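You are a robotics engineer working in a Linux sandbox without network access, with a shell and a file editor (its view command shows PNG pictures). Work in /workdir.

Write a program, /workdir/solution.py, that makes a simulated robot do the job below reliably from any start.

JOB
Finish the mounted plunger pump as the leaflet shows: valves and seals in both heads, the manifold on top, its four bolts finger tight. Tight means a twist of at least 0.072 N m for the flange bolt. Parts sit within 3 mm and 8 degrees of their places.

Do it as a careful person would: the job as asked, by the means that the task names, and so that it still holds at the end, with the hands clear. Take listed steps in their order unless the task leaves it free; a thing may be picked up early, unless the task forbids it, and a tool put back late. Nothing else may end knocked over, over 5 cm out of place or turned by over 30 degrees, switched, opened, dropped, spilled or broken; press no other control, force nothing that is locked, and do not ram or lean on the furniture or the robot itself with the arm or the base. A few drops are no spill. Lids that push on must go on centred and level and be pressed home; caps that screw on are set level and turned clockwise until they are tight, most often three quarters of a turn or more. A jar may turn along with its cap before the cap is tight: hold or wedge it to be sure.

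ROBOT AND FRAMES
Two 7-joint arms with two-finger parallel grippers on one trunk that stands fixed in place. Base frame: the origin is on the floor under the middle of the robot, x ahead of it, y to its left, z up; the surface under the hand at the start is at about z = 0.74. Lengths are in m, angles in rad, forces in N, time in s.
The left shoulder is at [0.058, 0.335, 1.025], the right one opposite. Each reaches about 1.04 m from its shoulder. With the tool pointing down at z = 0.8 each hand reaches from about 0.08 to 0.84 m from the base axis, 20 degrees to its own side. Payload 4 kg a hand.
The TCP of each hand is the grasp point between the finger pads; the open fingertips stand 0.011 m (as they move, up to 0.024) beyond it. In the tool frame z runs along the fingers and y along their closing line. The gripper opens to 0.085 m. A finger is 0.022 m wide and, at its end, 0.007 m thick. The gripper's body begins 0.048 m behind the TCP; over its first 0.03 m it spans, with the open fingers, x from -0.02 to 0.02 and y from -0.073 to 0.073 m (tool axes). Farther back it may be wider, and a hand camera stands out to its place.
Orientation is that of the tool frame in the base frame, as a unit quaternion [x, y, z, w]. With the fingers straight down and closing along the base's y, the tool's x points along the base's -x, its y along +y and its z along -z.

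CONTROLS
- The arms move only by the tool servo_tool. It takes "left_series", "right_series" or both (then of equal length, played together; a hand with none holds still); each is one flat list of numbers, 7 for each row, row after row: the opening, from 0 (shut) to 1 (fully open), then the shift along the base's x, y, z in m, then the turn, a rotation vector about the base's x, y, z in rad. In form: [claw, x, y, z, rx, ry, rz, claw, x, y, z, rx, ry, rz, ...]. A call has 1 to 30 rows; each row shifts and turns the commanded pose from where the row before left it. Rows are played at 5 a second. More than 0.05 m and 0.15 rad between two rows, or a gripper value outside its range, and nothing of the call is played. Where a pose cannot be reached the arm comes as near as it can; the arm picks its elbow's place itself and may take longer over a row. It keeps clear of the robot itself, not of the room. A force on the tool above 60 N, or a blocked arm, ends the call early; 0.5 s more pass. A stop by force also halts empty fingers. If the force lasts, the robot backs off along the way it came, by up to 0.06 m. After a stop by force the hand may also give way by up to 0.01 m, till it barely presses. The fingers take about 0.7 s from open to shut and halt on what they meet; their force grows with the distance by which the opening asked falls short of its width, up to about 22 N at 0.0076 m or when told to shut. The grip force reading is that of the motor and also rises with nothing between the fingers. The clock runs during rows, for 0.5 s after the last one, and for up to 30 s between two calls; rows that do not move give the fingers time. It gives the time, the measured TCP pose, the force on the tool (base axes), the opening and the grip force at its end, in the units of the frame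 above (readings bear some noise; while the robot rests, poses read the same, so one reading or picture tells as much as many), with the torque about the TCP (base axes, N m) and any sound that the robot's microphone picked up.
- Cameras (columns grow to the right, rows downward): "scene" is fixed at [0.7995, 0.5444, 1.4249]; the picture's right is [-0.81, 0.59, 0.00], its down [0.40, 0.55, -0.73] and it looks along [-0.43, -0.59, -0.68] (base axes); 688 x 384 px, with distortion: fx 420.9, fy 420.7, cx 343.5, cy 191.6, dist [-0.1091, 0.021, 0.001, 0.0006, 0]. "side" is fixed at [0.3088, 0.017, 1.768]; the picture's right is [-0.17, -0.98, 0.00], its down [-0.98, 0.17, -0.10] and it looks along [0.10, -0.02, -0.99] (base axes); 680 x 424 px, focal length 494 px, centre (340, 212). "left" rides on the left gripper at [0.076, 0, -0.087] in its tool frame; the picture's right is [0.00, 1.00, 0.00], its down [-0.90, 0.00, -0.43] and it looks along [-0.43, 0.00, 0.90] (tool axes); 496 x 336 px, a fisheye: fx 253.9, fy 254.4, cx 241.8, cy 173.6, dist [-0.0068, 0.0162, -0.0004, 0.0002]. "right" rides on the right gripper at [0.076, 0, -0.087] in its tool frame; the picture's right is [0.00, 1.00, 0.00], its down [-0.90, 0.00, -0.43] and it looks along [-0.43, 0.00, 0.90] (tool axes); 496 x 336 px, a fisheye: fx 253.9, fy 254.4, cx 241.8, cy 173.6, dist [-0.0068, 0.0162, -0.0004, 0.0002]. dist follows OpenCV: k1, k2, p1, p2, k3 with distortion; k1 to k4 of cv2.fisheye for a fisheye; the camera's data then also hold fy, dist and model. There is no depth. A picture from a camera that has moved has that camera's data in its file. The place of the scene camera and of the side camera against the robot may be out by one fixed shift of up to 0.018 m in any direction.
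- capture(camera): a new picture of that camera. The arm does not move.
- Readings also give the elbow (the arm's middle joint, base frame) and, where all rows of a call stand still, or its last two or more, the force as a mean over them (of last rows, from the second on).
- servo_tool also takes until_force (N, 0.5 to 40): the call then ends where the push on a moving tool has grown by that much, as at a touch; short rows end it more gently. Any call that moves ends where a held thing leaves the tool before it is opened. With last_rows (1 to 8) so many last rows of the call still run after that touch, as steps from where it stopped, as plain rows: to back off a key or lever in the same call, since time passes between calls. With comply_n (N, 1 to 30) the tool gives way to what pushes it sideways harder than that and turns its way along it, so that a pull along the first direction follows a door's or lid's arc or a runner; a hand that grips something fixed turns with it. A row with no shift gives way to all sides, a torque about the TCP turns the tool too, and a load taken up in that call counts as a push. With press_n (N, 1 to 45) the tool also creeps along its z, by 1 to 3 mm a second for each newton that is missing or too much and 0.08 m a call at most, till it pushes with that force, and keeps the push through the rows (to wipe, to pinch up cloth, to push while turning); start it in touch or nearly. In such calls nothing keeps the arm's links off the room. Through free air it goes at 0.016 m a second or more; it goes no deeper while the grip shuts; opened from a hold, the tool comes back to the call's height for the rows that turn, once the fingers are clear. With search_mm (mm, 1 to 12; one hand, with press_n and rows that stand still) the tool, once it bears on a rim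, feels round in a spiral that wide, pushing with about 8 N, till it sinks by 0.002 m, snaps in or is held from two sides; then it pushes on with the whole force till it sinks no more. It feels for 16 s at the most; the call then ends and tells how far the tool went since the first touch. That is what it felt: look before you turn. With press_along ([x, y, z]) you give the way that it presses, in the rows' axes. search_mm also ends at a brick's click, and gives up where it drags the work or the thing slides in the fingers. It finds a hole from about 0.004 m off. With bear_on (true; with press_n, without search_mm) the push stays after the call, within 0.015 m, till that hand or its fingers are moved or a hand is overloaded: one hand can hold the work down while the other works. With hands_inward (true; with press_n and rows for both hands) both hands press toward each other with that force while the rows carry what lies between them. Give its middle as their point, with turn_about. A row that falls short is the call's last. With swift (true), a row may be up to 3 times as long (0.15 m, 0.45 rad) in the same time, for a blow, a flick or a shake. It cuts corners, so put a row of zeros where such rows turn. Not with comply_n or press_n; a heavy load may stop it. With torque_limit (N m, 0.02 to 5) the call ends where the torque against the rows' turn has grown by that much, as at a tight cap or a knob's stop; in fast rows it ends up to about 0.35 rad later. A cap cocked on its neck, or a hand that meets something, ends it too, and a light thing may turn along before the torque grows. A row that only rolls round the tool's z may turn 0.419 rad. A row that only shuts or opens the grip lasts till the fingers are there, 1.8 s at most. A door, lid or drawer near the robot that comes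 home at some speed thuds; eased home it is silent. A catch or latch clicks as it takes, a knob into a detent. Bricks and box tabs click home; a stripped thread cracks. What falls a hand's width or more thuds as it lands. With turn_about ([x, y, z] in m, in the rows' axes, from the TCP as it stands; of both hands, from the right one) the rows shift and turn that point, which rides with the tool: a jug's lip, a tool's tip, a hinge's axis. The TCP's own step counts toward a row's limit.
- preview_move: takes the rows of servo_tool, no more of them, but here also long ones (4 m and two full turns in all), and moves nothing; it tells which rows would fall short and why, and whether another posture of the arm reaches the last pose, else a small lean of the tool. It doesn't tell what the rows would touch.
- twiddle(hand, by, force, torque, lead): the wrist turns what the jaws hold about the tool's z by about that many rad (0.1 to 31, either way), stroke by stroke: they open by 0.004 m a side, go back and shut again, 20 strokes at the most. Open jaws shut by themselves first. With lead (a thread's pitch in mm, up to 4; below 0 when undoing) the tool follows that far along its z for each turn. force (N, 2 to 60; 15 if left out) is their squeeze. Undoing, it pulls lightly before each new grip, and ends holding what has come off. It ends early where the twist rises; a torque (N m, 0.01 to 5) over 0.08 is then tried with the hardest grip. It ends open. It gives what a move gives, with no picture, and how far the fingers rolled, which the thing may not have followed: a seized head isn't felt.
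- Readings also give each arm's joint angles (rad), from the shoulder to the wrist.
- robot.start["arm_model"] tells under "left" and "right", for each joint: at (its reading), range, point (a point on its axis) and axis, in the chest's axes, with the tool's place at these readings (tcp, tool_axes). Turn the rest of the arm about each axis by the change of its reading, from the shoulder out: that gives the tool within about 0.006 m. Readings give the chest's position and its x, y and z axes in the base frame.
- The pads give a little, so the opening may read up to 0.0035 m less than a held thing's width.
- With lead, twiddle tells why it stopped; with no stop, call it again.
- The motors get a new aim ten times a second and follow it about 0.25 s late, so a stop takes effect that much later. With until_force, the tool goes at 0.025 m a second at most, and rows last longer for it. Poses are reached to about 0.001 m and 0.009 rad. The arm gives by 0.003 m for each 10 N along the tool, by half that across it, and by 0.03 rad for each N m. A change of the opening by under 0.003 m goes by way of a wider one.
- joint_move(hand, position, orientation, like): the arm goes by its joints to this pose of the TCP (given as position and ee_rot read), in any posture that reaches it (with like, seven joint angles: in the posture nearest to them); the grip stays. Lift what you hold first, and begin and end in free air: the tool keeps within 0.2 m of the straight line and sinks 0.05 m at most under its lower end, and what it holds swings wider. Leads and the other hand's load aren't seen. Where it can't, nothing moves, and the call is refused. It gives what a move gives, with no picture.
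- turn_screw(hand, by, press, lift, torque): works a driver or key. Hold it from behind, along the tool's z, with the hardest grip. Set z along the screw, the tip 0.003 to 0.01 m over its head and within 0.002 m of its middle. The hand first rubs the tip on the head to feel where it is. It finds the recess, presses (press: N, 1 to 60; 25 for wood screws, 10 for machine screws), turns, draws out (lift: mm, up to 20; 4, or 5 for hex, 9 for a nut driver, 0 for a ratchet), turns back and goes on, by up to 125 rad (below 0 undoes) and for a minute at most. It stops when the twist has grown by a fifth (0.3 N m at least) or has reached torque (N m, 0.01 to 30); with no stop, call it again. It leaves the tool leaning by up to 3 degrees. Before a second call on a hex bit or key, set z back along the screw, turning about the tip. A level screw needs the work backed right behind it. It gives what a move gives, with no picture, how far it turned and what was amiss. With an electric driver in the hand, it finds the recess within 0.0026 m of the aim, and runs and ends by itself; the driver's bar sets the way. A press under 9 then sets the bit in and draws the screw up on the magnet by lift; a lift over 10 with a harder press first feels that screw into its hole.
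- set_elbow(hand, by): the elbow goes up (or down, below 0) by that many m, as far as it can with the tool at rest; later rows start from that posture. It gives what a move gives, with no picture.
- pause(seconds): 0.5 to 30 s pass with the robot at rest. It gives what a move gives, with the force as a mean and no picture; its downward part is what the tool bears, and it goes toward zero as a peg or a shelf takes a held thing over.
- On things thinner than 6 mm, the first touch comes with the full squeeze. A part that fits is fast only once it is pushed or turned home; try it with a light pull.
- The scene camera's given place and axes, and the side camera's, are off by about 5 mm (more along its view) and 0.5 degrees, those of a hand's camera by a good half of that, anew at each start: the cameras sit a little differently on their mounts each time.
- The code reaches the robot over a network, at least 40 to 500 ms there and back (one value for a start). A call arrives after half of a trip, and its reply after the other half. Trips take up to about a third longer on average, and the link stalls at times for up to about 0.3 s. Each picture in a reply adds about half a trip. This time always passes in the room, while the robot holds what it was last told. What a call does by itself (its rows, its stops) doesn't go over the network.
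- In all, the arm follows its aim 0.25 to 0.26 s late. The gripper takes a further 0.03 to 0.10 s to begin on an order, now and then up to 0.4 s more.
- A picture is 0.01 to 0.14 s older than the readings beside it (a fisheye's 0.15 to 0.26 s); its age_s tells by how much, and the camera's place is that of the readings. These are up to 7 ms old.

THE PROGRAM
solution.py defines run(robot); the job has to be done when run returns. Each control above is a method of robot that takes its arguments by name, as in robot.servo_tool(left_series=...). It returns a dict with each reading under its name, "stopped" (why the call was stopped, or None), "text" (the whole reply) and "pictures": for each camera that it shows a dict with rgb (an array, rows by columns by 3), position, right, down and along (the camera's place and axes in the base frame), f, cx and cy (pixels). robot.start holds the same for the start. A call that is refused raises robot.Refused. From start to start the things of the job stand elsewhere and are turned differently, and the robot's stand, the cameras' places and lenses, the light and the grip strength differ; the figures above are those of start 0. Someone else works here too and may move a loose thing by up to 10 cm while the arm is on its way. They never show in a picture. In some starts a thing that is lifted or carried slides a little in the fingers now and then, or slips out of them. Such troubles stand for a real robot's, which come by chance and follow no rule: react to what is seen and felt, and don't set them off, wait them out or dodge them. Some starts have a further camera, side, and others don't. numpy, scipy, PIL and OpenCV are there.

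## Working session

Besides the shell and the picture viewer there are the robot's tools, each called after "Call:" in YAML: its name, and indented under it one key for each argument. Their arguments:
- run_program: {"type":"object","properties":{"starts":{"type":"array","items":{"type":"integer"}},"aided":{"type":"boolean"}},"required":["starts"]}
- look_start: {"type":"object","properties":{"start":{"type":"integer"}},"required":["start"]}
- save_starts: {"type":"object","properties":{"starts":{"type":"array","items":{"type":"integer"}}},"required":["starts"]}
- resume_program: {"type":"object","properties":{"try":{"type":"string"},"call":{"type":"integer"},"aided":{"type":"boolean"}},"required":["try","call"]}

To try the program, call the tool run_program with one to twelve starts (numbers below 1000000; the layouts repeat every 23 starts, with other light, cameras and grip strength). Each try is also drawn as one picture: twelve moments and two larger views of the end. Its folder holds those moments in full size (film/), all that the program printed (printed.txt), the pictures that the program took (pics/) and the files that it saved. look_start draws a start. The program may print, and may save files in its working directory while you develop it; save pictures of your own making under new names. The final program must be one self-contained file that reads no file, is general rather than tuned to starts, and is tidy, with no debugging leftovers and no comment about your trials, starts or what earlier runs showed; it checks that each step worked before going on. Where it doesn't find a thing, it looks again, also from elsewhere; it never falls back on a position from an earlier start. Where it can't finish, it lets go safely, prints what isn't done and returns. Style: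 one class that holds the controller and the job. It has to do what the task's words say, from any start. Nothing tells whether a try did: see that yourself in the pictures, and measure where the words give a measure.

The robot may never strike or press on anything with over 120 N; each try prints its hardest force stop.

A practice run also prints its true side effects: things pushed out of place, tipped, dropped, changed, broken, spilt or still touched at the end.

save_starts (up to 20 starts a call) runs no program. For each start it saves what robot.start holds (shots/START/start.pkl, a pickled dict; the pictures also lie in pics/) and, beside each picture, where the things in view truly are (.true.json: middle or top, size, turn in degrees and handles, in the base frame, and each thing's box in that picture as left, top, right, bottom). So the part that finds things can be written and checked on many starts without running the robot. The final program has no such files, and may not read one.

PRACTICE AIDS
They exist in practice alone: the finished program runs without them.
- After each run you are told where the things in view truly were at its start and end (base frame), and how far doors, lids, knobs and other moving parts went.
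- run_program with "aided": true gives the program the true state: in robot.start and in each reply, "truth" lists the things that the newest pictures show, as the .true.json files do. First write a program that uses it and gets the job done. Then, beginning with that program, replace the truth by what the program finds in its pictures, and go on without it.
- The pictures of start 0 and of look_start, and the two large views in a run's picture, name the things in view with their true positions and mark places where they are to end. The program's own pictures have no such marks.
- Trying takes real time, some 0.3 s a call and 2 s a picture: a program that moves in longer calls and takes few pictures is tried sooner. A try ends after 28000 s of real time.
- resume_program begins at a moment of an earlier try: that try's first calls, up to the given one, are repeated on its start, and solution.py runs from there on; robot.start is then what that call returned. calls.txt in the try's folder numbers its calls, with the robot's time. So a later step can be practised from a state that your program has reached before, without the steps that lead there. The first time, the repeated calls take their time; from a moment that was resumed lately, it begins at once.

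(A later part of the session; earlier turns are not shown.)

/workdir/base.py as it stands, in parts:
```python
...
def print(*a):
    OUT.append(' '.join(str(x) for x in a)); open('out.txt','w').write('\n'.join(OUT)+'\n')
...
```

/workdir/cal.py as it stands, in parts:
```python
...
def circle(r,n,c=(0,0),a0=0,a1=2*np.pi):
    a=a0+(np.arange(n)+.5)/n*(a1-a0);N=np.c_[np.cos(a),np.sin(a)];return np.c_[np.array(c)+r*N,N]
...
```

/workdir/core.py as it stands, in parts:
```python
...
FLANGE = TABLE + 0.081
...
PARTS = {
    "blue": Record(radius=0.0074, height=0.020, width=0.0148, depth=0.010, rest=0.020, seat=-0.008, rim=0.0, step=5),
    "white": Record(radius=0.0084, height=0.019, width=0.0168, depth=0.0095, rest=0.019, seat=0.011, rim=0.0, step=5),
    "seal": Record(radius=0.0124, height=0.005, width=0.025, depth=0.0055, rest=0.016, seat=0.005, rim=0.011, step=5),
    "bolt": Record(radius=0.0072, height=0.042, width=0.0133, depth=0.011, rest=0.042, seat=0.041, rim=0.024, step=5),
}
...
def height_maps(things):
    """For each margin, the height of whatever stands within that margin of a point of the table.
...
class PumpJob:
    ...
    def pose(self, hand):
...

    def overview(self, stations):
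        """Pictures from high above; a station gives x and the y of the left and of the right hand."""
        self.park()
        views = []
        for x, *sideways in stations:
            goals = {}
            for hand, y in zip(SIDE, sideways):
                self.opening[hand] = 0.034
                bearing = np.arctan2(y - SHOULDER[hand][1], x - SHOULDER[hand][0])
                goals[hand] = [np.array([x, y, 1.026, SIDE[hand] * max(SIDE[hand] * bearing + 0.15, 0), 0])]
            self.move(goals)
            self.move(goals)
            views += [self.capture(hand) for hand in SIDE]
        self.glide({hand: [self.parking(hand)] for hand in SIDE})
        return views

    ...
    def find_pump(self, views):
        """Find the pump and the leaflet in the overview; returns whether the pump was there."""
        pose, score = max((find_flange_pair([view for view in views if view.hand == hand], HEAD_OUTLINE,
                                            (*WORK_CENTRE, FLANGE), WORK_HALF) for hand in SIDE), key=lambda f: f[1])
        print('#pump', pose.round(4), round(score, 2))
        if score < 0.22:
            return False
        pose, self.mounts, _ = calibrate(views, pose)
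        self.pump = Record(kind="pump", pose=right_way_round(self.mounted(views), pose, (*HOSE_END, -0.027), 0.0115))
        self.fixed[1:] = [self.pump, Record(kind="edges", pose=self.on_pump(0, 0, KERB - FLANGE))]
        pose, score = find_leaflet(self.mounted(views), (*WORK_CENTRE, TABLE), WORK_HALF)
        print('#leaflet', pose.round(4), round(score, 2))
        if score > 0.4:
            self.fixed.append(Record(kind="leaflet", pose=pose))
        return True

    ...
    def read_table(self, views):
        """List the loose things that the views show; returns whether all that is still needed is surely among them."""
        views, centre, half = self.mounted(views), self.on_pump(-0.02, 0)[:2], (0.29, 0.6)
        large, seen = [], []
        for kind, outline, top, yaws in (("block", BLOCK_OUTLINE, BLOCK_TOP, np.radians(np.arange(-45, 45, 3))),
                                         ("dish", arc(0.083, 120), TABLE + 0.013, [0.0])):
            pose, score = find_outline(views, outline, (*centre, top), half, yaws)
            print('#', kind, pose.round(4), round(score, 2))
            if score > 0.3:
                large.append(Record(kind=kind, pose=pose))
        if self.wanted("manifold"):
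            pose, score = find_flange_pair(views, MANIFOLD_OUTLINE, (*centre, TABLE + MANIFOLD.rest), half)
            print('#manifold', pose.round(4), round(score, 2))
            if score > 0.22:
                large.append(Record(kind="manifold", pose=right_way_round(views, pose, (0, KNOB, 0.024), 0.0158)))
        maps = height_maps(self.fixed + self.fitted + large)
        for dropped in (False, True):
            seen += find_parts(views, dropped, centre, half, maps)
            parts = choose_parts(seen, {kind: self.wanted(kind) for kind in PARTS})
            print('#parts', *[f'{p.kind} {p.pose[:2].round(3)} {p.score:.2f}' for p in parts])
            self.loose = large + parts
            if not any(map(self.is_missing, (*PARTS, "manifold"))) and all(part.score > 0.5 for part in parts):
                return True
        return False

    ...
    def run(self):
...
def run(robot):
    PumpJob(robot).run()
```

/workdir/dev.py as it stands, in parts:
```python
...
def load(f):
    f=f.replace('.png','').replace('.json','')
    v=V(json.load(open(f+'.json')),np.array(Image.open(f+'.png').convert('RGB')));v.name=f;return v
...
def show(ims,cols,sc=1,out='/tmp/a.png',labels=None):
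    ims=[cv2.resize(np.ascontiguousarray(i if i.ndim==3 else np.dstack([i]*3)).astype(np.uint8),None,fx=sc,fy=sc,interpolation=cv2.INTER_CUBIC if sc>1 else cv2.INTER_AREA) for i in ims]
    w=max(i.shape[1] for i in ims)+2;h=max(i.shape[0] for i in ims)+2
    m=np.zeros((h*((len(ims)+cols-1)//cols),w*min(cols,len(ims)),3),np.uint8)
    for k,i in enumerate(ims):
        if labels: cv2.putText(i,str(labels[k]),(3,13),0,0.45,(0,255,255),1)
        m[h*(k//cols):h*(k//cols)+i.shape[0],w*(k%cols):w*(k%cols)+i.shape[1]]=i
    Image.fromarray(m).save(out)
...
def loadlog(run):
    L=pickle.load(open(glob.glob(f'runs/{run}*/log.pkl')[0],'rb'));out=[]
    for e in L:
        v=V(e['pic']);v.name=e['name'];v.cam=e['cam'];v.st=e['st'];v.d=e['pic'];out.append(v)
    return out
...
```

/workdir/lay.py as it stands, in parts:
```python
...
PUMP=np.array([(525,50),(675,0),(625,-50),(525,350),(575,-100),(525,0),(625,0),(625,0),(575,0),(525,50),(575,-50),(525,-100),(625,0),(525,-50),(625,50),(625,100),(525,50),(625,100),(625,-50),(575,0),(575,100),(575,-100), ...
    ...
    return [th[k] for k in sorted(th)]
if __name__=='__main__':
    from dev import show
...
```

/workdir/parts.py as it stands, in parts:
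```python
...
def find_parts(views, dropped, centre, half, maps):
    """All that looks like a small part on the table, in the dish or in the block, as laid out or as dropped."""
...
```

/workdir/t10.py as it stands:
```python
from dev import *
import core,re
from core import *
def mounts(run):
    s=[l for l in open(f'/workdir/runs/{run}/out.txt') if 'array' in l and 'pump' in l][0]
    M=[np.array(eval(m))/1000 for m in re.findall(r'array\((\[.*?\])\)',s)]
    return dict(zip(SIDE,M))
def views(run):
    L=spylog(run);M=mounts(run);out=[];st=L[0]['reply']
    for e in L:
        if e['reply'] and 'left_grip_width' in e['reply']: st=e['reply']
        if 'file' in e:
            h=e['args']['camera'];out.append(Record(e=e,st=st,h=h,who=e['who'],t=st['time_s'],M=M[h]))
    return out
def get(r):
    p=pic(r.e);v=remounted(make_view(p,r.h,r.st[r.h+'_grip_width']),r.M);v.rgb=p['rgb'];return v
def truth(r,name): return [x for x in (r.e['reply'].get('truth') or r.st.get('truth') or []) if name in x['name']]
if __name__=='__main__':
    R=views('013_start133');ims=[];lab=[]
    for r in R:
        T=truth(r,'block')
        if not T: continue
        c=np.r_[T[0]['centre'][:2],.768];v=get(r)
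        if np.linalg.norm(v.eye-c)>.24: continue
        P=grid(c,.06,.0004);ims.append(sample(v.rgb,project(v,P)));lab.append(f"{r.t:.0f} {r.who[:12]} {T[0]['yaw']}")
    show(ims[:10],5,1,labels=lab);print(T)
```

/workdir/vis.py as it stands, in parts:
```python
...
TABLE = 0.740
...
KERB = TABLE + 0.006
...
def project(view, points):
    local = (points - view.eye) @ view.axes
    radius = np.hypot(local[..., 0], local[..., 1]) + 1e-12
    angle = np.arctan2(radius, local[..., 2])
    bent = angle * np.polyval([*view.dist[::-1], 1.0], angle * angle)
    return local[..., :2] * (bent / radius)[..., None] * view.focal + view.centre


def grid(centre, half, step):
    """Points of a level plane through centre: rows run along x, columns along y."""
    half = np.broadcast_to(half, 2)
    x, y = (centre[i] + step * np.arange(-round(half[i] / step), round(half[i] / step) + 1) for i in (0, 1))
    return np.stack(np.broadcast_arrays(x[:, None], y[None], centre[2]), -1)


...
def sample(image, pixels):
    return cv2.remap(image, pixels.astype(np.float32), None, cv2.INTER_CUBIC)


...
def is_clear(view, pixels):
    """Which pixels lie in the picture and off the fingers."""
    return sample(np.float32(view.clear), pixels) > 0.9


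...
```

Call:
run_program:
  starts: [380,381,382,383,384,386,387,388,389,390]
  aided: true

```text
start 380: the program ran to its end; ended at 417 s after 222 calls; force stops 0; side effects: none; picture: runs/022_start380/film.png
truly, at the start (base frame, m): blue suction valve middle [0.562, 0.127, 0.75], turned 1.0 degrees; white delivery valve middle [0.375, 0.249, 0.75], turned -103.0 degrees; black port seal middle [0.64, 0.304, 0.753], turned -79.0 degrees; blue suction valve middle [0.609, 0.284, 0.754], turned -171.0 degrees; white delivery valve middle [0.555, 0.19, 0.75], turned 111.0 degrees; black port seal middle [0.631, 0.349, 0.753], turned -79.0 degrees; delivery manifold middle [0.391, 0.033, 0.764], turned 95.0 degrees; flange bolt middle [0.689, -0.167, 0.761], turned -158.0 degrees; flange bolt middle [0.532, -0.193, 0.761], turned 80.0 degrees; flange bolt middle [0.372, -0.201, 0.761], turned 67.0 degrees; flange bolt middle [0.601, -0.176, 0.761], turned 74.0 degrees; drilled bolt block middle [0.555, -0.3, 0.754], turned -90.0 degrees; red valve dish middle [0.596, 0.319, 0.746], turned -79.0 degrees
truly, at the end (base frame, m): blue suction valve middle [0.536, 0.096, 0.75], turned -96.0 degrees; white delivery valve middle [0.467, 0.165, 0.749], turned -118.0 degrees; black port seal middle [0.595, 0.193, 0.742], turned -79.0 degrees; blue suction valve middle [0.414, 0.069, 0.748], turned 97.0 degrees; white delivery valve middle [0.51, 0.244, 0.749], turned 168.0 degrees; black port seal middle [0.657, 0.161, 0.742], turned -11.0 degrees; delivery manifold middle [0.391, 0.033, 0.764], turned 95.0 degrees; flange bolt middle [0.598, 0.121, 0.841], turned 130.0 degrees; flange bolt middle [0.652, 0.121, 0.841], turned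 63.0 degrees; flange bolt middle [0.496, -0.155, 0.745], turned -52.0 degrees; flange bolt middle [0.598, -0.118, 0.842], turned 86.0 degrees; drilled bolt block middle [0.555, -0.3, 0.754], turned -90.0 degrees; red valve dish middle [0.596, 0.32, 0.746], turned -79.0 degrees
[  413.1] The pump is finished.

start 381: the program ran to its end; ended at 483 s after 220 calls; force stops 0; side effects: none; picture: runs/022_start381/film.png
truly, at the start (base frame, m): blue suction valve middle [0.412, 0.119, 0.75], turned 78.0 degrees; white delivery valve middle [0.519, 0.14, 0.75], turned -177.0 degrees; black port seal middle [0.478, 0.243, 0.753], turned -88.0 degrees; blue suction valve middle [0.46, 0.12, 0.75], turned -100.0 degrees; white delivery valve middle [0.646, 0.2, 0.75], turned 123.0 degrees; black port seal middle [0.476, 0.289, 0.753], turned -88.0 degrees; delivery manifold middle [0.318, -0.037, 0.764], turned 85.0 degrees; flange bolt middle [0.553, -0.305, 0.761], turned 3.0 degrees; flange bolt middle [0.349, -0.269, 0.761], turned -106.0 degrees; flange bolt middle [0.426, -0.161, 0.761], turned -85.0 degrees; flange bolt middle [0.589, -0.405, 0.761], turned -14.0 degrees; red valve dish middle [0.438, 0.265, 0.746], turned -88.0 degrees; drilled bolt block middle [0.455, -0.35, 0.754], turned -90.0 degrees; pump leaflet middle [0.738, -0.102, 0.873], turned -73.0 degrees
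truly, at the end (base frame, m): blue suction valve middle [0.434, 0.124, 0.748], turned 76.0 degrees; white delivery valve middle [0.558, 0.153, 0.749], turned 2.0 degrees; black port seal middle [0.479, 0.243, 0.753], turned -85.0 degrees; blue suction valve middle [0.395, 0.103, 0.748], turned 76.0 degrees; white delivery valve middle [0.651, 0.184, 0.749], turned -169.0 degrees; black port seal middle [0.514, -0.059, 0.826], turned -87.0 degrees; delivery manifold middle [0.318, -0.037, 0.764], turned 85.0 degrees; flange bolt middle [0.543, -0.267, 0.745], turned -143.0 degrees; flange bolt middle [0.611, -0.076, 0.745], turned 174.0 degrees; flange bolt middle [0.429, 0.044, 0.745], turned 149.0 degrees; flange bolt middle [0.552, 0.071, 0.841], turned -33.0 degrees; drilled bolt block middle [0.455, -0.35, 0.754], turned -90.0 degrees; red valve dish middle [0.438, 0.265, 0.746], turned -88.0 degrees
[  478.4] The pump is finished.

start 382: the program ran to its end; ended at 416 s after 220 calls; force stops 0; side effects: none; picture: runs/022_start382/film.png
truly, at the start (base frame, m): blue suction valve middle [0.404, 0.152, 0.75], turned -95.0 degrees; white delivery valve middle [0.757, 0.314, 0.75], turned -154.0 degrees; black port seal middle [0.513, 0.341, 0.753], turned -104.0 degrees; blue suction valve middle [0.716, 0.21, 0.75], turned 106.0 degrees; white delivery valve middle [0.612, 0.252, 0.75], turned -33.0 degrees; black port seal middle [0.524, 0.386, 0.753], turned -104.0 degrees; delivery manifold middle [0.568, -0.085, 0.764], turned -171.0 degrees; flange bolt middle [0.476, -0.216, 0.761], turned -45.0 degrees; flange bolt middle [0.75, -0.207, 0.761], turned 17.0 degrees; flange bolt middle [0.456, -0.325, 0.761], turned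 -129.0 degrees; flange bolt middle [0.462, -0.277, 0.761], turned 4.0 degrees; red valve dish middle [0.48, 0.373, 0.746], turned -104.0 degrees; drilled bolt block middle [0.555, -0.25, 0.754], turned -90.0 degrees
truly, at the end (base frame, m): blue suction valve middle [0.44, 0.089, 0.748], turned -26.0 degrees; white delivery valve middle [0.719, 0.27, 0.75], turned -164.0 degrees; black port seal middle [0.545, 0.201, 0.742], turned -107.0 degrees; blue suction valve middle [0.699, 0.213, 0.748], turned 80.0 degrees; white delivery valve middle [0.622, -0.178, 0.749], turned -81.0 degrees; black port seal middle [0.524, 0.385, 0.753], turned -98.0 degrees; delivery manifold middle [0.568, -0.085, 0.764], turned -171.0 degrees; flange bolt middle [0.414, -0.201, 0.745], turned -96.0 degrees; flange bolt middle [0.75, -0.206, 0.761], turned -3.0 degrees; flange bolt middle [0.435, -0.308, 0.745], turned -69.0 degrees; flange bolt middle [0.561, -0.15, 0.745], turned -105.0 degrees; red valve dish middle [0.48, 0.373, 0.746], turned -104.0 degrees; drilled bolt block middle [0.555, -0.25, 0.754], turned -90.0 degrees
[  412.5] The pump is finished.

start 383: the program ran to its end; ended at 453 s after 222 calls; force stops 0; side effects: none; picture: runs/022_start383/film.png
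truly, at the start (base frame, m): blue suction valve middle [0.724, 0.351, 0.75], turned 65.0 degrees; white delivery valve middle [0.585, 0.25, 0.75], turned 94.0 degrees; black port seal middle [0.532, 0.343, 0.753], turned -94.0 degrees; blue suction valve middle [0.548, 0.496, 0.75], turned -76.0 degrees; white delivery valve middle [0.633, 0.304, 0.75], turned 76.0 degrees; black port seal middle [0.536, 0.389, 0.753], turned -94.0 degrees; delivery manifold middle [0.422, 0.081, 0.764], turned 96.0 degrees; flange bolt middle [0.661, -0.123, 0.761], turned 67.0 degrees; flange bolt middle [0.601, -0.086, 0.761], turned -52.0 degrees; flange bolt middle [0.57, -0.052, 0.761], turned -6.0 degrees; flange bolt middle [0.484, -0.161, 0.761], turned -6.0 degrees; red valve dish middle [0.494, 0.369, 0.746], turned -94.0 degrees; drilled bolt block middle [0.555, -0.2, 0.754], turned -90.0 degrees
truly, at the end (base frame, m): blue suction valve middle [0.668, 0.322, 0.748], turned 113.0 degrees; white delivery valve middle [0.58, 0.238, 0.749], turned 145.0 degrees; black port seal middle [0.533, 0.015, 0.742], turned 43.0 degrees; blue suction valve middle [0.627, -0.018, 0.825], turned -62.0 degrees; white delivery valve middle [0.761, 0.099, 0.748], turned 120.0 degrees; black port seal middle [0.525, 0.41, 0.746], turned -102.0 degrees; delivery manifold middle [0.422, 0.081, 0.764], turned 96.0 degrees; flange bolt middle [0.596, -0.058, 0.745], turned -61.0 degrees; flange bolt middle [0.598, -0.09, 0.761], turned -59.0 degrees; flange bolt middle [0.547, 0.031, 0.761], turned -21.0 degrees; flange bolt middle [0.573, -0.121, 0.745], turned -33.0 degrees; red valve dish middle [0.494, 0.369, 0.746], turned -95.0 degrees; drilled bolt block middle [0.555, -0.2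, 0.754], turned -90.0 degrees
[  450.3] The pump is finished.

start 384: the program ran to its end; ended at 425 s after 222 calls; force stops 0; side effects: none; picture: runs/022_start384/film.png
truly, at the start (base frame, m): blue suction valve middle [0.424, 0.309, 0.754], turned -78.0 degrees; white delivery valve middle [0.293, 0.391, 0.75], turned -49.0 degrees; black port seal middle [0.508, 0.328, 0.753], turned -95.0 degrees; blue suction valve middle [0.41, 0.156, 0.75], turned 124.0 degrees; white delivery valve middle [0.275, 0.323, 0.75], turned 80.0 degrees; black port seal middle [0.512, 0.374, 0.753], turned -95.0 degrees; delivery manifold middle [0.313, 0.054, 0.764], turned -84.0 degrees; flange bolt middle [0.585, -0.324, 0.761], turned -177.0 degrees; flange bolt middle [0.618, -0.064, 0.761], turned -36.0 degrees; flange bolt middle [0.477, -0.099, 0.761], turned -130.0 degrees; flange bolt middle [0.412, -0.049, 0.761], turned -118.0 degrees; red valve dish middle [0.471, 0.354, 0.746], turned -95.0 degrees; drilled bolt block middle [0.455, -0.25, 0.754], turned -90.0 degrees
truly, at the end (base frame, m): blue suction valve middle [0.425, 0.31, 0.754], turned -72.0 degrees; white delivery valve middle [0.312, 0.292, 0.749], turned 11.0 degrees; black port seal middle [0.505, 0.318, 0.752], turned -92.0 degrees; blue suction valve middle [0.464, 0.157, 0.748], turned 90.0 degrees; white delivery valve middle [0.281, 0.33, 0.75], turned 127.0 degrees; black port seal middle [0.491, 0.267, 0.75], turned -149.0 degrees; delivery manifold middle [0.313, 0.054, 0.764], turned -84.0 degrees; flange bolt middle [0.648, 0.037, 0.745], turned 27.0 degrees; flange bolt middle [0.619, -0.065, 0.761], turned -13.0 degrees; flange bolt middle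 [0.479, 0.079, 0.831], turned -129.0 degrees; flange bolt middle [0.516, 0.176, 0.827], turned 149.0 degrees; red valve dish middle [0.471, 0.354, 0.746], turned -95.0 degrees; drilled bolt block middle [0.455, -0.25, 0.754], turned -90.0 degrees
[  421.4] The pump is finished.

start 386: the program ran to its end; ended at 477 s after 223 calls; force stops 0; side effects: none; picture: runs/022_start386/film.png
truly, at the start (base frame, m): blue suction valve middle [0.366, 0.229, 0.75], turned -160.0 degrees; white delivery valve middle [0.494, 0.116, 0.75], turned -32.0 degrees; black port seal middle [0.517, 0.222, 0.753], turned -110.0 degrees; blue suction valve middle [0.626, 0.191, 0.75], turned -71.0 degrees; white delivery valve middle [0.758, 0.299, 0.75], turned 157.0 degrees; black port seal middle [0.533, 0.265, 0.753], turned -110.0 degrees; delivery manifold middle [0.408, -0.117, 0.764], turned -87.0 degrees; flange bolt middle [0.656, -0.25, 0.761], turned 31.0 degrees; flange bolt middle [0.529, -0.175, 0.761], turned 77.0 degrees; flange bolt middle [0.488, -0.477, 0.761], turned -123.0 degrees; flange bolt middle [0.619, -0.225, 0.761], turned 151.0 degrees; red valve dish middle [0.488, 0.257, 0.746], turned -110.0 degrees; drilled bolt block middle [0.555, -0.35, 0.754], turned -90.0 degrees
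truly, at the end (base frame, m): blue suction valve middle [0.544, -0.111, 0.748], turned -27.0 degrees; white delivery valve middle [0.56, 0.087, 0.749], turned -3.0 degrees; black port seal middle [0.517, 0.221, 0.753], turned -108.0 degrees; blue suction valve middle [0.612, 0.204, 0.748], turned 8.0 degrees; white delivery valve middle [0.68, 0.275, 0.75], turned 157.0 degrees; black port seal middle [0.401, 0.158, 0.753], turned 164.0 degrees; delivery manifold middle [0.408, -0.117, 0.764], turned -87.0 degrees; flange bolt middle [0.654, -0.251, 0.761], turned 50.0 degrees; flange bolt middle [0.593, 0.06, 0.794], turned 42.0 degrees; flange bolt middle [0.542, -0.434, 0.745], turned 129.0 degrees; flange bolt middle [0.719, 0.016, 0.745], turned 16.0 degrees; drilled bolt block middle [0.555, -0.35, 0.754], turned -90.0 degrees; red valve dish middle [0.488, 0.257, 0.746], turned -110.0 degrees
[  472.8] The pump is finished.

start 387: the program ran to its end; ended at 329 s after 198 calls; force stops 0; side effects: none; picture: runs/022_start387/film.png
truly, at the start (base frame, m): blue suction valve middle [0.312, 0.271, 0.75], turned -122.0 degrees; white delivery valve middle [0.571, 0.438, 0.75], turned -59.0 degrees; black port seal middle [0.506, 0.237, 0.753], turned -96.0 degrees; blue suction valve middle [0.646, 0.224, 0.75], turned -158.0 degrees; white delivery valve middle [0.343, 0.344, 0.75], turned -50.0 degrees; black port seal middle [0.511, 0.283, 0.753], turned -96.0 degrees; delivery manifold middle [0.403, -0.243, 0.764], turned -89.0 degrees; flange bolt middle [0.532, -0.427, 0.761], turned 66.0 degrees; flange bolt middle [0.578, -0.172, 0.761], turned 130.0 degrees; flange bolt middle [0.63, -0.21, 0.761], turned 72.0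 degrees; flange bolt middle [0.624, -0.154, 0.761], turned -49.0 degrees; drilled bolt block middle [0.505, -0.3, 0.754], turned -90.0 degrees; red valve dish middle [0.469, 0.264, 0.746], turned -96.0 degrees; pump leaflet middle [0.781, -0.096, 0.873], turned -91.0 degrees
truly, at the end (base frame, m): blue suction valve middle [0.305, 0.279, 0.748], turned -128.0 degrees; white delivery valve middle [0.534, 0.19, 0.749], turned 162.0 degrees; black port seal middle [0.55, 0.014, 0.826], turned -97.0 degrees; blue suction valve middle [0.611, 0.151, 0.75], turned -158.0 degrees; white delivery valve middle [0.355, 0.339, 0.749], turned -113.0 degrees; black port seal middle [0.557, 0.161, 0.742], turned -92.0 degrees; delivery manifold middle [0.403, -0.243, 0.764], turned -89.0 degrees; flange bolt middle [0.639, -0.209, 0.745], turned -114.0 degrees; flange bolt middle [0.582, -0.147, 0.745], turned 158.0 degrees; flange bolt middle [0.635, -0.236, 0.745], turned 2.0 degrees; flange bolt middle [0.644, -0.137, 0.745], turned -56.0 degrees; drilled bolt block middle [0.505, -0.3, 0.754], turned -90.0 degrees; red valve dish middle [0.469, 0.264, 0.746], turned -96.0 degrees
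[  325.5] The pump is finished.

start 388: the program ran to its end; ended at 421 s after 218 calls; force stops 0; side effects: none; picture: runs/022_start388/film.png
truly, at the start (base frame, m): blue suction valve middle [0.399, 0.356, 0.75], turned 66.0 degrees; white delivery valve middle [0.418, 0.24, 0.75], turned -60.0 degrees; black port seal middle [0.555, 0.345, 0.753], turned -91.0 degrees; blue suction valve middle [0.487, 0.243, 0.75], turned -134.0 degrees; white delivery valve middle [0.35, 0.344, 0.75], turned -86.0 degrees; black port seal middle [0.556, 0.391, 0.753], turned -91.0 degrees; delivery manifold middle [0.352, 0.135, 0.764], turned -91.0 degrees; flange bolt middle [0.485, -0.03, 0.761], turned -171.0 degrees; flange bolt middle [0.42, -0.142, 0.761], turned -121.0 degrees; flange bolt middle [0.38, -0.123, 0.761], turned -5.0 degrees; flange bolt middle [0.44, -0.105, 0.761], turned 155.0 degrees; red valve dish middle [0.515, 0.369, 0.746], turned -91.0 degrees; drilled bolt block middle [0.505, -0.2, 0.754], turned -90.0 degrees
truly, at the end (base frame, m): blue suction valve middle [0.364, 0.349, 0.75], turned 138.0 degrees; white delivery valve middle [0.522, 0.247, 0.749], turned -60.0 degrees; black port seal middle [0.543, 0.215, 0.742], turned -67.0 degrees; blue suction valve middle [0.566, 0.248, 0.75], turned -118.0 degrees; white delivery valve middle [0.349, 0.344, 0.75], turned -85.0 degrees; black port seal middle [0.594, 0.262, 0.742], turned 82.0 degrees; delivery manifold middle [0.352, 0.135, 0.764], turned -91.0 degrees; flange bolt middle [0.515, 0.097, 0.832], turned 90.0 degrees; flange bolt middle [0.419, -0.143, 0.761], turned -114.0 degrees; flange bolt middle [0.464, 0.035, 0.745], turned 164.0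 degrees; flange bolt middle [0.671, 0.072, 0.745], turned 119.0 degrees; red valve dish middle [0.515, 0.37, 0.746], turned -90.0 degrees; drilled bolt block middle [0.505, -0.2, 0.754], turned -90.0 degrees
[  417.4] The pump is finished.

start 389: the program ran to its end; ended at 380 s after 206 calls; force stops 0; side effects: none; picture: runs/022_start389/film.png
truly, at the start (base frame, m): blue suction valve middle [0.413, -0.079, 0.75], turned -158.0 degrees; white delivery valve middle [0.359, 0.138, 0.75], turned 3.0 degrees; black port seal middle [0.529, 0.114, 0.753], turned -87.0 degrees; blue suction valve middle [0.706, 0.071, 0.75], turned -45.0 degrees; white delivery valve middle [0.363, 0.214, 0.75], turned -48.0 degrees; black port seal middle [0.527, 0.16, 0.753], turned -87.0 degrees; delivery manifold middle [0.345, -0.092, 0.764], turned -90.0 degrees; flange bolt middle [0.541, -0.26, 0.761], turned -35.0 degrees; flange bolt middle [0.429, -0.447, 0.761], turned 173.0 degrees; flange bolt middle [0.625, -0.299, 0.761], turned -148.0 degrees; flange bolt middle [0.431, -0.273, 0.761], turned 9.0 degrees; drilled bolt block middle [0.505, -0.4, 0.754], turned -90.0 degrees; red valve dish middle [0.488, 0.135, 0.746], turned -87.0 degrees; pump leaflet middle [0.764, -0.201, 0.873], turned -93.0 degrees
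truly, at the end (base frame, m): blue suction valve middle [0.38, -0.167, 0.748], turned -83.0 degrees; white delivery valve middle [0.398, 0.073, 0.749], turned 33.0 degrees; black port seal middle [0.573, -0.227, 0.823], turned -82.0 degrees; blue suction valve middle [0.7, 0.016, 0.75], turned 116.0 degrees; white delivery valve middle [0.442, 0.146, 0.753], turned -130.0 degrees; black port seal middle [0.543, 0.107, 0.751], turned -90.0 degrees; delivery manifold middle [0.345, -0.092, 0.764], turned -90.0 degrees; flange bolt middle [0.558, -0.283, 0.745], turned -158.0 degrees; flange bolt middle [0.429, -0.447, 0.761], turned 173.0 degrees; flange bolt middle [0.64, 0.039, 0.745], turned 124.0 degrees; flange bolt middle [0.521, -0.252, 0.745], turned -81.0 degrees; drilled bolt block middle [0.505, -0.4, 0.754], turned -90.0 degrees; red valve dish middle [0.487, 0.136, 0.746], turned -87.0 degrees
[  376.4] The pump is finished.

start 390: the program ran to its end; ended at 514 s after 222 calls; force stops 0; side effects: none; picture: runs/022_start390/film.png
truly, at the start (base frame, m): blue suction valve middle [0.755, 0.428, 0.75], turned 129.0 degrees; white delivery valve middle [0.42, 0.37, 0.753], turned -48.0 degrees; black port seal middle [0.502, 0.377, 0.753], turned -92.0 degrees; blue suction valve middle [0.461, 0.225, 0.75], turned -149.0 degrees; white delivery valve middle [0.515, 0.185, 0.75], turned 18.0 degrees; black port seal middle [0.503, 0.423, 0.753], turned -92.0 degrees; delivery manifold middle [0.391, 0.114, 0.764], turned -90.0 degrees; flange bolt middle [0.611, -0.103, 0.761], turned 76.0 degrees; flange bolt middle [0.457, -0.14, 0.761], turned 142.0 degrees; flange bolt middle [0.593, -0.322, 0.761], turned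 -125.0 degrees; flange bolt middle [0.478, -0.079, 0.761], turned -101.0 degrees; red valve dish middle [0.463, 0.401, 0.746], turned -92.0 degrees; drilled bolt block middle [0.555, -0.2, 0.754], turned -90.0 degrees
truly, at the end (base frame, m): blue suction valve middle [0.529, 0.247, 0.748], turned 157.0 degrees; white delivery valve middle [0.461, 0.339, 0.753], turned -32.0 degrees; black port seal middle [0.542, 0.339, 0.742], turned 54.0 degrees; blue suction valve middle [0.55, 0.01, 0.747], turned -61.0 degrees; white delivery valve middle [0.624, -0.018, 0.826], turned 8.0 degrees; black port seal middle [0.6, 0.013, 0.813], turned -177.0 degrees; delivery manifold middle [0.391, 0.114, 0.764], turned -90.0 degrees; flange bolt middle [0.538, -0.041, 0.745], turned -71.0 degrees; flange bolt middle [0.546, 0.18, 0.745], turned -162.0 degrees; flange bolt middle [0.635, -0.199, 0.745], turned 135.0 degrees; flange bolt middle [0.563, 0.055, 0.83], turned -77.0 degrees; red valve dish middle [0.462, 0.4, 0.746], turned -92.0 degrees; drilled bolt block middle [0.555, -0.2, 0.754], turned -90.0 degrees
[  509.9] The pump is finished.
```

```bash
cd /workdir; cat > t35.py <<'E'
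import sys,glob,pickle,numpy as np,os,cv2
from lay import truth,PUMP
from core import *
from dev import show
def final(d):
    L=pickle.load(open(d+'/log.pkl','rb'));out=[]
    k=max(i for i,e in enumerate(L) if 'pick' in e.get('who',''))+8
    for e in L[k:]:
        for t in (e['reply'] or {}).get('truth') or []:
            if 'overview' in e['who'] and not any(t['name']==u['name'] and np.linalg.norm(np.subtract(t['centre'],u['centre']))<.006 for u in out): out.append(t)
    return out
def short(t): return [k for k in('blue','white','seal','block','bolt','dish','manifold','leaflet') if k in t['name']][0]
if __name__=='__main__':
    maps=height_maps([Record(kind='pump',pose=np.array([.5,0,FLANGE,0]))])
    im=cv2.resize(np.uint8(255-(maps[0][150:750,500:1300]-.74)*1500),None,fx=1.5,fy=1.5);im=np.dstack([im]*3).copy()
    im[cv2.resize(np.uint8((maps['under',0][150:750,500:1300]>.75)&(maps[0][150:750,500:1300]>.745)),None,fx=1.5,fy=1.5)>0,0]=255
    for d in sorted(glob.glob('runs/022*')):
        n=int(d.split('start')[1]);P=np.array(PUMP[n%23]);s=''
        for t in final(d):
            k=short(t)
            if k in PARTS:
                r=np.rint((np.array(t['centre'])-np.r_[P,.74])*1000).astype(int)
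                s+=f" {k[:2]}({r[0]},{r[1]},{r[2]})t{t['tilt']}"
                c={'blue':(0,0,255),'white':(0,160,0),'seal':(0,0,0),'bolt':(255,0,0)}[k]
                p=(int(1.5*(r[1]+400)),int(1.5*(r[0]+300)));cv2.circle(im,p,10,c,-1 if r[2]>30 else 1);cv2.putText(im,str(t['tilt']),(p[0]+10,p[1]),0,.4,c)
        print(n,s)
    show([im],1)
E
python t35.py
```

```text
380  bl(-89,96,10)t180 wh(-158,165,9)t90 se(-30,193,2)t0 bl(-211,69,8)t90 wh(-115,244,9)t90 se(32,161,2)t0 bo(-27,121,101)t0 bo(27,121,101)t0 bo(-129,-155,5)t85 bo(-27,-118,102)t10
381  bl(-91,174,8)t90 wh(33,203,9)t180 se(-46,293,13)t0 bl(-130,153,8)t90 wh(126,234,9)t90 se(-11,-9,86)t1 bo(18,-217,5)t85 bo(86,-26,5)t85 bo(-96,94,5)t85 bo(27,121,101)t0
382  bl(-185,39,8)t90 wh(94,220,10)t0 se(-80,151,2)t0 bl(74,163,8)t90 wh(-3,-228,9)t90 se(-101,335,13)t0 bo(-211,-251,5)t85 bo(125,-256,21)t0 bo(-190,-358,5)t85 bo(-64,-200,5)t85
383  bl(43,222,8)t90 wh(-45,138,9)t90 se(-92,-85,2)t180 bl(2,-118,85)t51 wh(136,-1,8)t90 se(-100,310,6)t0 bo(-29,-158,5)t85 bo(-27,-190,21)t0 bo(-78,-69,21)t180 bo(-52,-221,5)t85
384  bl(-100,260,14)t0 wh(-213,242,9)t180 se(-20,268,12)t28 bl(-61,107,8)t90 wh(-244,280,10)t0 se(-34,217,10)t137 bo(123,-13,5)t85 bo(94,-115,21)t0 bo(-46,29,91)t82 bo(-9,126,87)t141
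386  bl(-81,-61,8)t90 wh(-65,137,9)t90 se(-108,271,13)t0 bl(-13,254,8)t90 wh(55,325,10)t0 se(-224,208,13)t90 bo(29,-201,21)t0 bo(-32,110,54)t20 bo(-83,-384,5)t85 bo(94,66,5)t85
387  bl(-270,279,8)t90 wh(-41,190,9)t180 se(-25,14,86)t1 bl(36,151,10)t0 wh(-220,339,9)t90 se(-18,161,2)t0 bo(64,-209,5)t85 bo(7,-147,5)t85 bo(60,-236,5)t85 bo(69,-137,5)t85
388  bl(-211,249,10)t180 wh(-53,147,9)t90 se(-32,115,2)t0 bl(-9,148,10)t0 wh(-226,244,10)t0 se(19,162,2)t0 bo(-60,1,92)t87 bo(-156,-243,21)t0 bo(-111,-65,5)t85 bo(96,-28,5)t85
389  bl(-195,-67,8)t90 wh(-177,173,9)t90 se(-2,-127,83)t0 bl(125,116,10)t73 wh(-133,246,13)t90 se(-32,207,11)t24 bo(-17,-183,5)t85 bo(-146,-347,21)t0 bo(65,139,5)t85 bo(-54,-152,5)t85
390  bl(-96,147,8)t90 wh(-164,239,13)t0 se(-83,239,2)t180 bl(-75,-90,7)t90 wh(-1,-118,86)t48 se(-25,-87,73)t117 bo(-87,-141,5)t85 bo(-79,80,5)t85 bo(10,-299,5)t85 bo(-62,-45,90)t79
```

View /tmp/a.png

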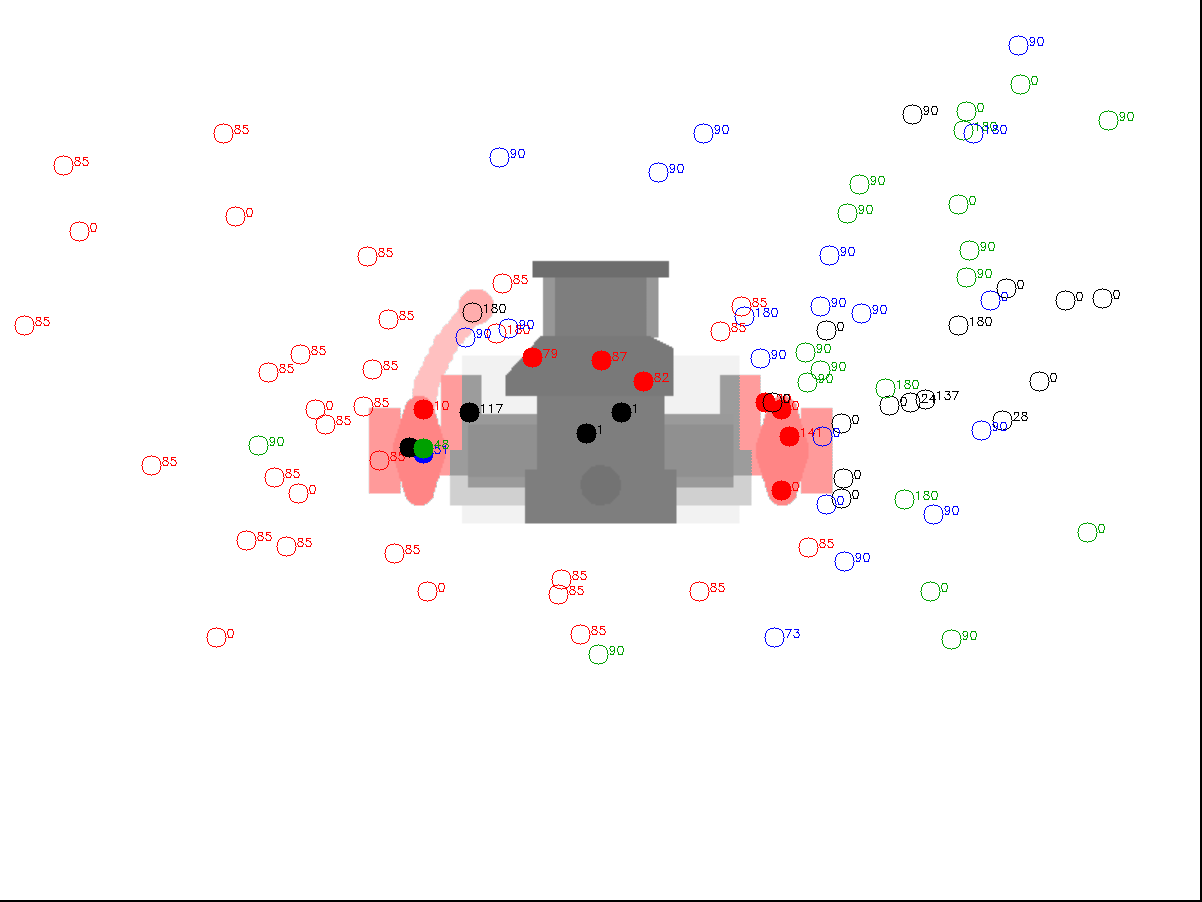

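```bash
cd /workdir; cat > t36.py <<'E'
# detection of dropped parts in the 022 runs
import sys,pickle,time
from t10 import *
from t35 import final,short
from lay import PUMP
def setup(run):
    n=int(run.split('start')[1]);R=views(run);k=max(i for i,r in enumerate(R) if 'pick' in r.who)
    R=R[k+1:];R=R[min(i for i,r in enumerate(R) if 'overview' in r.who):]
    out=open(f'runs/{run}/out.txt').read()
    def num(tag): return np.array([float(x) for x in re.search(tag+r' \[(.*?)\]',out).group(1).split()])
    pump=Record(kind='pump',pose=np.r_[PUMP[n%23],FLANGE,0])
    fixed=[Record(kind='trunk',pose=np.array([0,0,TABLE,0])),pump,Record(kind='edges',pose=np.r_[PUMP[n%23],KERB,0]),Record(kind='leaflet',pose=num('#leaflet'))]
    large=[Record(kind=k,pose=num(t)) for k,t in(('block','# block'),('dish','# dish'),('manifold','#manifold'))]
    return R,fixed,large,[t for t in final('runs/'+run) if short(t) in PARTS]
def one(run):
    R,fixed,large,T=setup(run);Vs=[get(r) for r in R];maps=height_maps(fixed+large);P=fixed[1].pose
    res={}
    for nv in (12,len(Vs)):
        seen=[]
        for dropped in(False,True): seen+=find_parts(Vs[:nv],dropped,P[:2]-(.02,0),(.29,.6),maps)
        res[nv]=seen
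    pickle.dump(res,open(f'/tmp/seen_{run}.pkl','wb'));return report(run,res,T,P)
def report(run,res,T,P):
    s=run+'\n';used=set()
    for t in T:
        k=short(t);c=np.array(t['centre']);s+=f"  {k:5s} {np.rint((c-np.r_[P[:2],.74])*1000).astype(int)} t{t['tilt']}:"
        for nv,seen in res.items():
            near=[p for p in seen if np.linalg.norm(p.pose[:2]-c[:2])<(.02 if k=='bolt' else .009)]
            used|={id(p) for p in near}
            s+=' | '+' '.join(f'{p.kind} {p.score:.2f}' for p in sorted(near,key=lambda p:-p.score)[:2])
        s+='\n'
    for nv,seen in res.items():
        s+=f'  false {nv}: '+'; '.join(f'{p.kind} {np.rint((p.pose[:2]-P[:2])*1000).astype(int)} {p.score:.2f}' for p in sorted(seen,key=lambda p:-p.score) if id(p) not in used)[:260]+'\n'
    return s
if __name__=='__main__':
    from multiprocessing import Pool
    cv2.setNumThreads(1)
    runs=[os.path.basename(d) for d in sorted(glob.glob('runs/022*'))]
    if sys.argv[1:]: runs=[r for r in runs if r[-3:] in sys.argv[1:]]
    for s in Pool(2).imap(one,runs): print(s,end='',flush=True)
E
time python t36.py > det0.txt; cat det0.txt
```

```text
022_start380
  blue  [-89  96  10] t180: |  | 
  white [-158  165    9] t90: | fallen white 0.70 white 0.56 | fallen white 0.65 white 0.50
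  seal  [-30 193   2] t0: | seal 0.71 | seal 0.73
  blue  [-211   69    8] t90: | fallen blue 0.75 | fallen blue 0.72
  white [-115  244    9] t90: | fallen white 0.66 white 0.55 | fallen white 0.65 white 0.46
  seal  [ 32 161   2] t0: | seal 0.55 seal 0.49 | seal 0.56
  bolt  [-27 121 101] t0: |  | 
  bolt  [ 27 121 101] t0: |  | 
  bolt  [-129 -155    5] t85: | fallen bolt 0.61 | fallen bolt 0.56
  bolt  [ -27 -118  102] t10: |  | 
  false 12: 
  false 26: 
022_start381
  blue  [-91 174   8] t90: | fallen blue 0.66 | fallen blue 0.69
  white [ 33 203   9] t180: |  | 
  seal  [-46 293  13] t0: | seal 0.49 | seal 0.54
  blue  [-130  153    8] t90: | fallen blue 0.60 | fallen blue 0.66
  white [126 234   9] t90: | white 0.67 fallen white 0.59 | white 0.65 fallen white 0.61
  seal  [-11  -9  86] t1: |  | 
  bolt  [  18 -217    5] t85: | fallen bolt 0.62 | fallen bolt 0.65
  bolt  [ 86 -26   5] t85: | fallen bolt 0.47 | fallen bolt 0.48
  bolt  [-96  94   5] t85: | fallen bolt 0.67 | fallen bolt 0.66
  bolt  [ 27 121 101] t0: |  | 
  false 12: 
  false 26: 
022_start382
  blue  [-185   39    8] t90: | fallen blue 0.57 seal 0.46 | fallen blue 0.57 seal 0.45
  white [ 94 220  10] t0: | white 0.85 | white 0.90
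  seal  [-80 151   2] t0: | seal 0.74 | seal 0.74
  blue  [ 74 163   8] t90: | fallen blue 0.60 blue 0.50 | fallen blue 0.71 blue 0.48
  white [  -3 -228    9] t90: | fallen white 0.76 white 0.59 | fallen white 0.83 white 0.56
  seal  [-101  335   13] t0: | seal 0.74 seal 0.60 | seal 0.74 seal 0.54
  bolt  [-211 -251    5] t85: | fallen bolt 0.58 | fallen bolt 0.55
  bolt  [ 125 -256   21] t0: | bolt 0.72 | bolt 0.73
  bolt  [-190 -358    5] t85: | fallen bolt 0.58 | fallen bolt 0.58
  bolt  [ -64 -200    5] t85: | fallen bolt 0.51 | fallen bolt 0.50
  false 12: 
  false 26: 
022_start383
  blue  [ 43 222   8] t90: | fallen blue 0.57 blue 0.47 | fallen blue 0.68 blue 0.45
  white [-45 138   9] t90: | fallen white 0.65 white 0.63 | fallen white 0.74 white 0.62
  seal  [-92 -85   2] t180: |  | 
  blue  [   2 -118   85] t51: |  | 
  white [136  -1   8] t90: | white 0.55 | white 0.59 fallen white 0.54
  seal  [-100  310    6] t0: | seal 0.56 | seal 0.59
  bolt  [ -29 -158    5] t85: | fallen bolt 0.47 | fallen bolt 0.46
  bolt  [ -27 -190   21] t0: | bolt 0.60 | bolt 0.64
  bolt  [-78 -69  21] t180: |  | 
  bolt  [ -52 -221    5] t85: | fallen bolt 0.61 | fallen bolt 0.56
  false 12: 
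  false 26: 
022_start384
  blue  [-100  260   14] t0: | blue 0.84 | blue 0.86
  white [-213  242    9] t180: |  | 
  seal  [-20 268  12] t28: | seal 0.49 seal 0.48 | seal 0.50 seal 0.49
  blue  [-61 107   8] t90: | fallen blue 0.57 | fallen blue 0.70 blue 0.45
  white [-244  280   10] t0: | white 0.90 bolt 0.55 | white 0.90
  seal  [-34 217  10] t137: | seal 0.51 seal 0.46 | seal 0.52 seal 0.46
  bolt  [123 -13   5] t85: | fallen bolt 0.69 | fallen bolt 0.69
  bolt  [  94 -115   21] t0: | bolt 0.77 | bolt 0.75
  bolt  [-46  29  91] t82: |  | 
  bolt  [ -9 126  87] t141: |  | 
  false 12: 
  false 26: 
022_start386
  blue  [-81 -61   8] t90: | fallen blue 0.65 | fallen blue 0.75 blue 0.48
  white [-65 137   9] t90: | fallen white 0.63 white 0.56 | fallen white 0.73 white 0.49
  seal  [-108  271   13] t0: | seal 0.73 seal 0.62 | seal 0.72 seal 0.59
  blue  [-13 254   8] t90: | fallen blue 0.55 | fallen blue 0.60
  white [ 55 325  10] t0: | white 0.87 | white 0.87
  seal  [-224  208   13] t90: |  | 
  bolt  [  29 -201   21] t0: | bolt 0.70 | bolt 0.70
  bolt  [-32 110  54] t20: |  | 
  bolt  [ -83 -384    5] t85: | fallen bolt 0.52 | fallen bolt 0.54
  bolt  [94 66  5] t85: | fallen bolt 0.61 | fallen bolt 0.62
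  false 12: 
  false 26: 
022_start387
  blue  [-270  279    8] t90: | fallen blue 0.63 blue 0.50 | fallen blue 0.54
  white [-41 190   9] t180: |  | 
  seal  [-25  14  86] t1: |  | 
  blue  [ 36 151  10] t0: | blue 0.67 | blue 0.69
  white [-220  339    9] t90: | fallen white 0.79 white 0.55 | fallen white 0.69 white 0.48
  seal  [-18 161   2] t0: | seal 0.51 | seal 0.51
  bolt  [  64 -209    5] t85: | fallen bolt 0.72 | fallen bolt 0.72
  bolt  [   7 -147    5] t85: |  | 
  bolt  [  60 -236    5] t85: |  | 
  bolt  [  69 -137    5] t85: | fallen bolt 0.64 | fallen bolt 0.67
  false 12: 
  false 26: 
022_start388
  blue  [-211  249   10] t180: |  | 
  white [-53 147   9] t90: | fallen white 0.72 white 0.66 | fallen white 0.80 white 0.66
  seal  [-32 115   2] t0: |  | 
  blue  [ -9 148  10] t0: |  | 
  white [-226  244   10] t0: | white 0.91 | white 0.91
  seal  [ 19 162   2] t0: |  | seal 0.51
  bolt  [-60   1  92] t87: |  | 
  bolt  [-156 -243   21] t0: | bolt 0.69 | bolt 0.73
  bolt  [-111  -65    5] t85: | fallen bolt 0.52 | fallen bolt 0.54
  bolt  [ 96 -28   5] t85: | fallen bolt 0.65 | fallen bolt 0.63
  false 12: 
  false 26: 
022_start389
  blue  [-195  -67    8] t90: | fallen blue 0.73 blue 0.47 | fallen blue 0.70
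  white [-177  173    9] t90: | fallen white 0.62 white 0.58 | fallen white 0.59 white 0.54
  seal  [  -2 -127   83] t0: |  | 
  blue  [125 116  10] t73: |  | 
  white [-133  246   13] t90: | white 0.70 | white 0.67
  seal  [-32 207  11] t24: | seal 0.63 seal 0.61 | seal 0.68 seal 0.66
  bolt  [ -17 -183    5] t85: | fallen bolt 0.63 | fallen bolt 0.61
  bolt  [-146 -347   21] t0: | bolt 0.74 | bolt 0.73
  bolt  [ 65 139   5] t85: | fallen bolt 0.63 | fallen bolt 0.66
  bolt  [ -54 -152    5] t85: |  | fallen bolt 0.56
  false 12: 
  false 26: 
022_start390
  blue  [-96 147   8] t90: | fallen blue 0.65 | fallen blue 0.72
  white [-164  239   13] t0: | white 0.90 | white 0.90
  seal  [-83 239   2] t180: | seal 0.65 seal 0.46 | seal 0.66
  blue  [-75 -90   7] t90: |  | 
  white [  -1 -118   86] t48: |  | 
  seal  [-25 -87  73] t117: |  | 
  bolt  [ -87 -141    5] t85: | fallen bolt 0.58 | fallen bolt 0.55
  bolt  [-79  80   5] t85: | fallen bolt 0.50 | fallen bolt 0.49
  bolt  [  10 -299    5] t85: | fallen bolt 0.57 | fallen bolt 0.56
  bolt  [-62 -45  90] t79: |  | 
  false 12: 
  false 26: 
real	9m39.287s
user	18m31.344s
sys	0m18.084s
```

```bash
cd /workdir; cat > t37.py <<'E'
from t36 import *
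ims=[];lab=[]
for run,cond in (('380',lambda t:t['tilt']==180),('381',lambda t:t['tilt']==180),('384',lambda t:t['tilt']==180),('388',lambda t:t['tilt']==180),('389',lambda t:short(t)=='white' and t['centre'][2]>.751),('390',lambda t:t['tilt']==48)):
    R,fixed,large,T=setup('022_start'+run);t=[t for t in T if cond(t)][0];c=np.r_[t['centre'][:2],t['foot_top_z'][1]]
    Vs=[get(r) for r in R];sc=[]
    for v in Vs:
        px=project(v,c[None]);sc.append(np.linalg.norm(v.eye-c)**3/(v.eye[2]-c[2])**2+10*(not is_clear(v,px[None])[0,0]))
    for i in np.argsort(sc)[:6]:
        P=grid(c,.025,.00025);ims.append(sample(Vs[i].rgb,project(Vs[i],P)));lab.append(f'{run} {np.linalg.norm(Vs[i].eye-c):.2f}')
show(ims,6,1,labels=lab)
E
python t37.py
```

```text
(no output)
```

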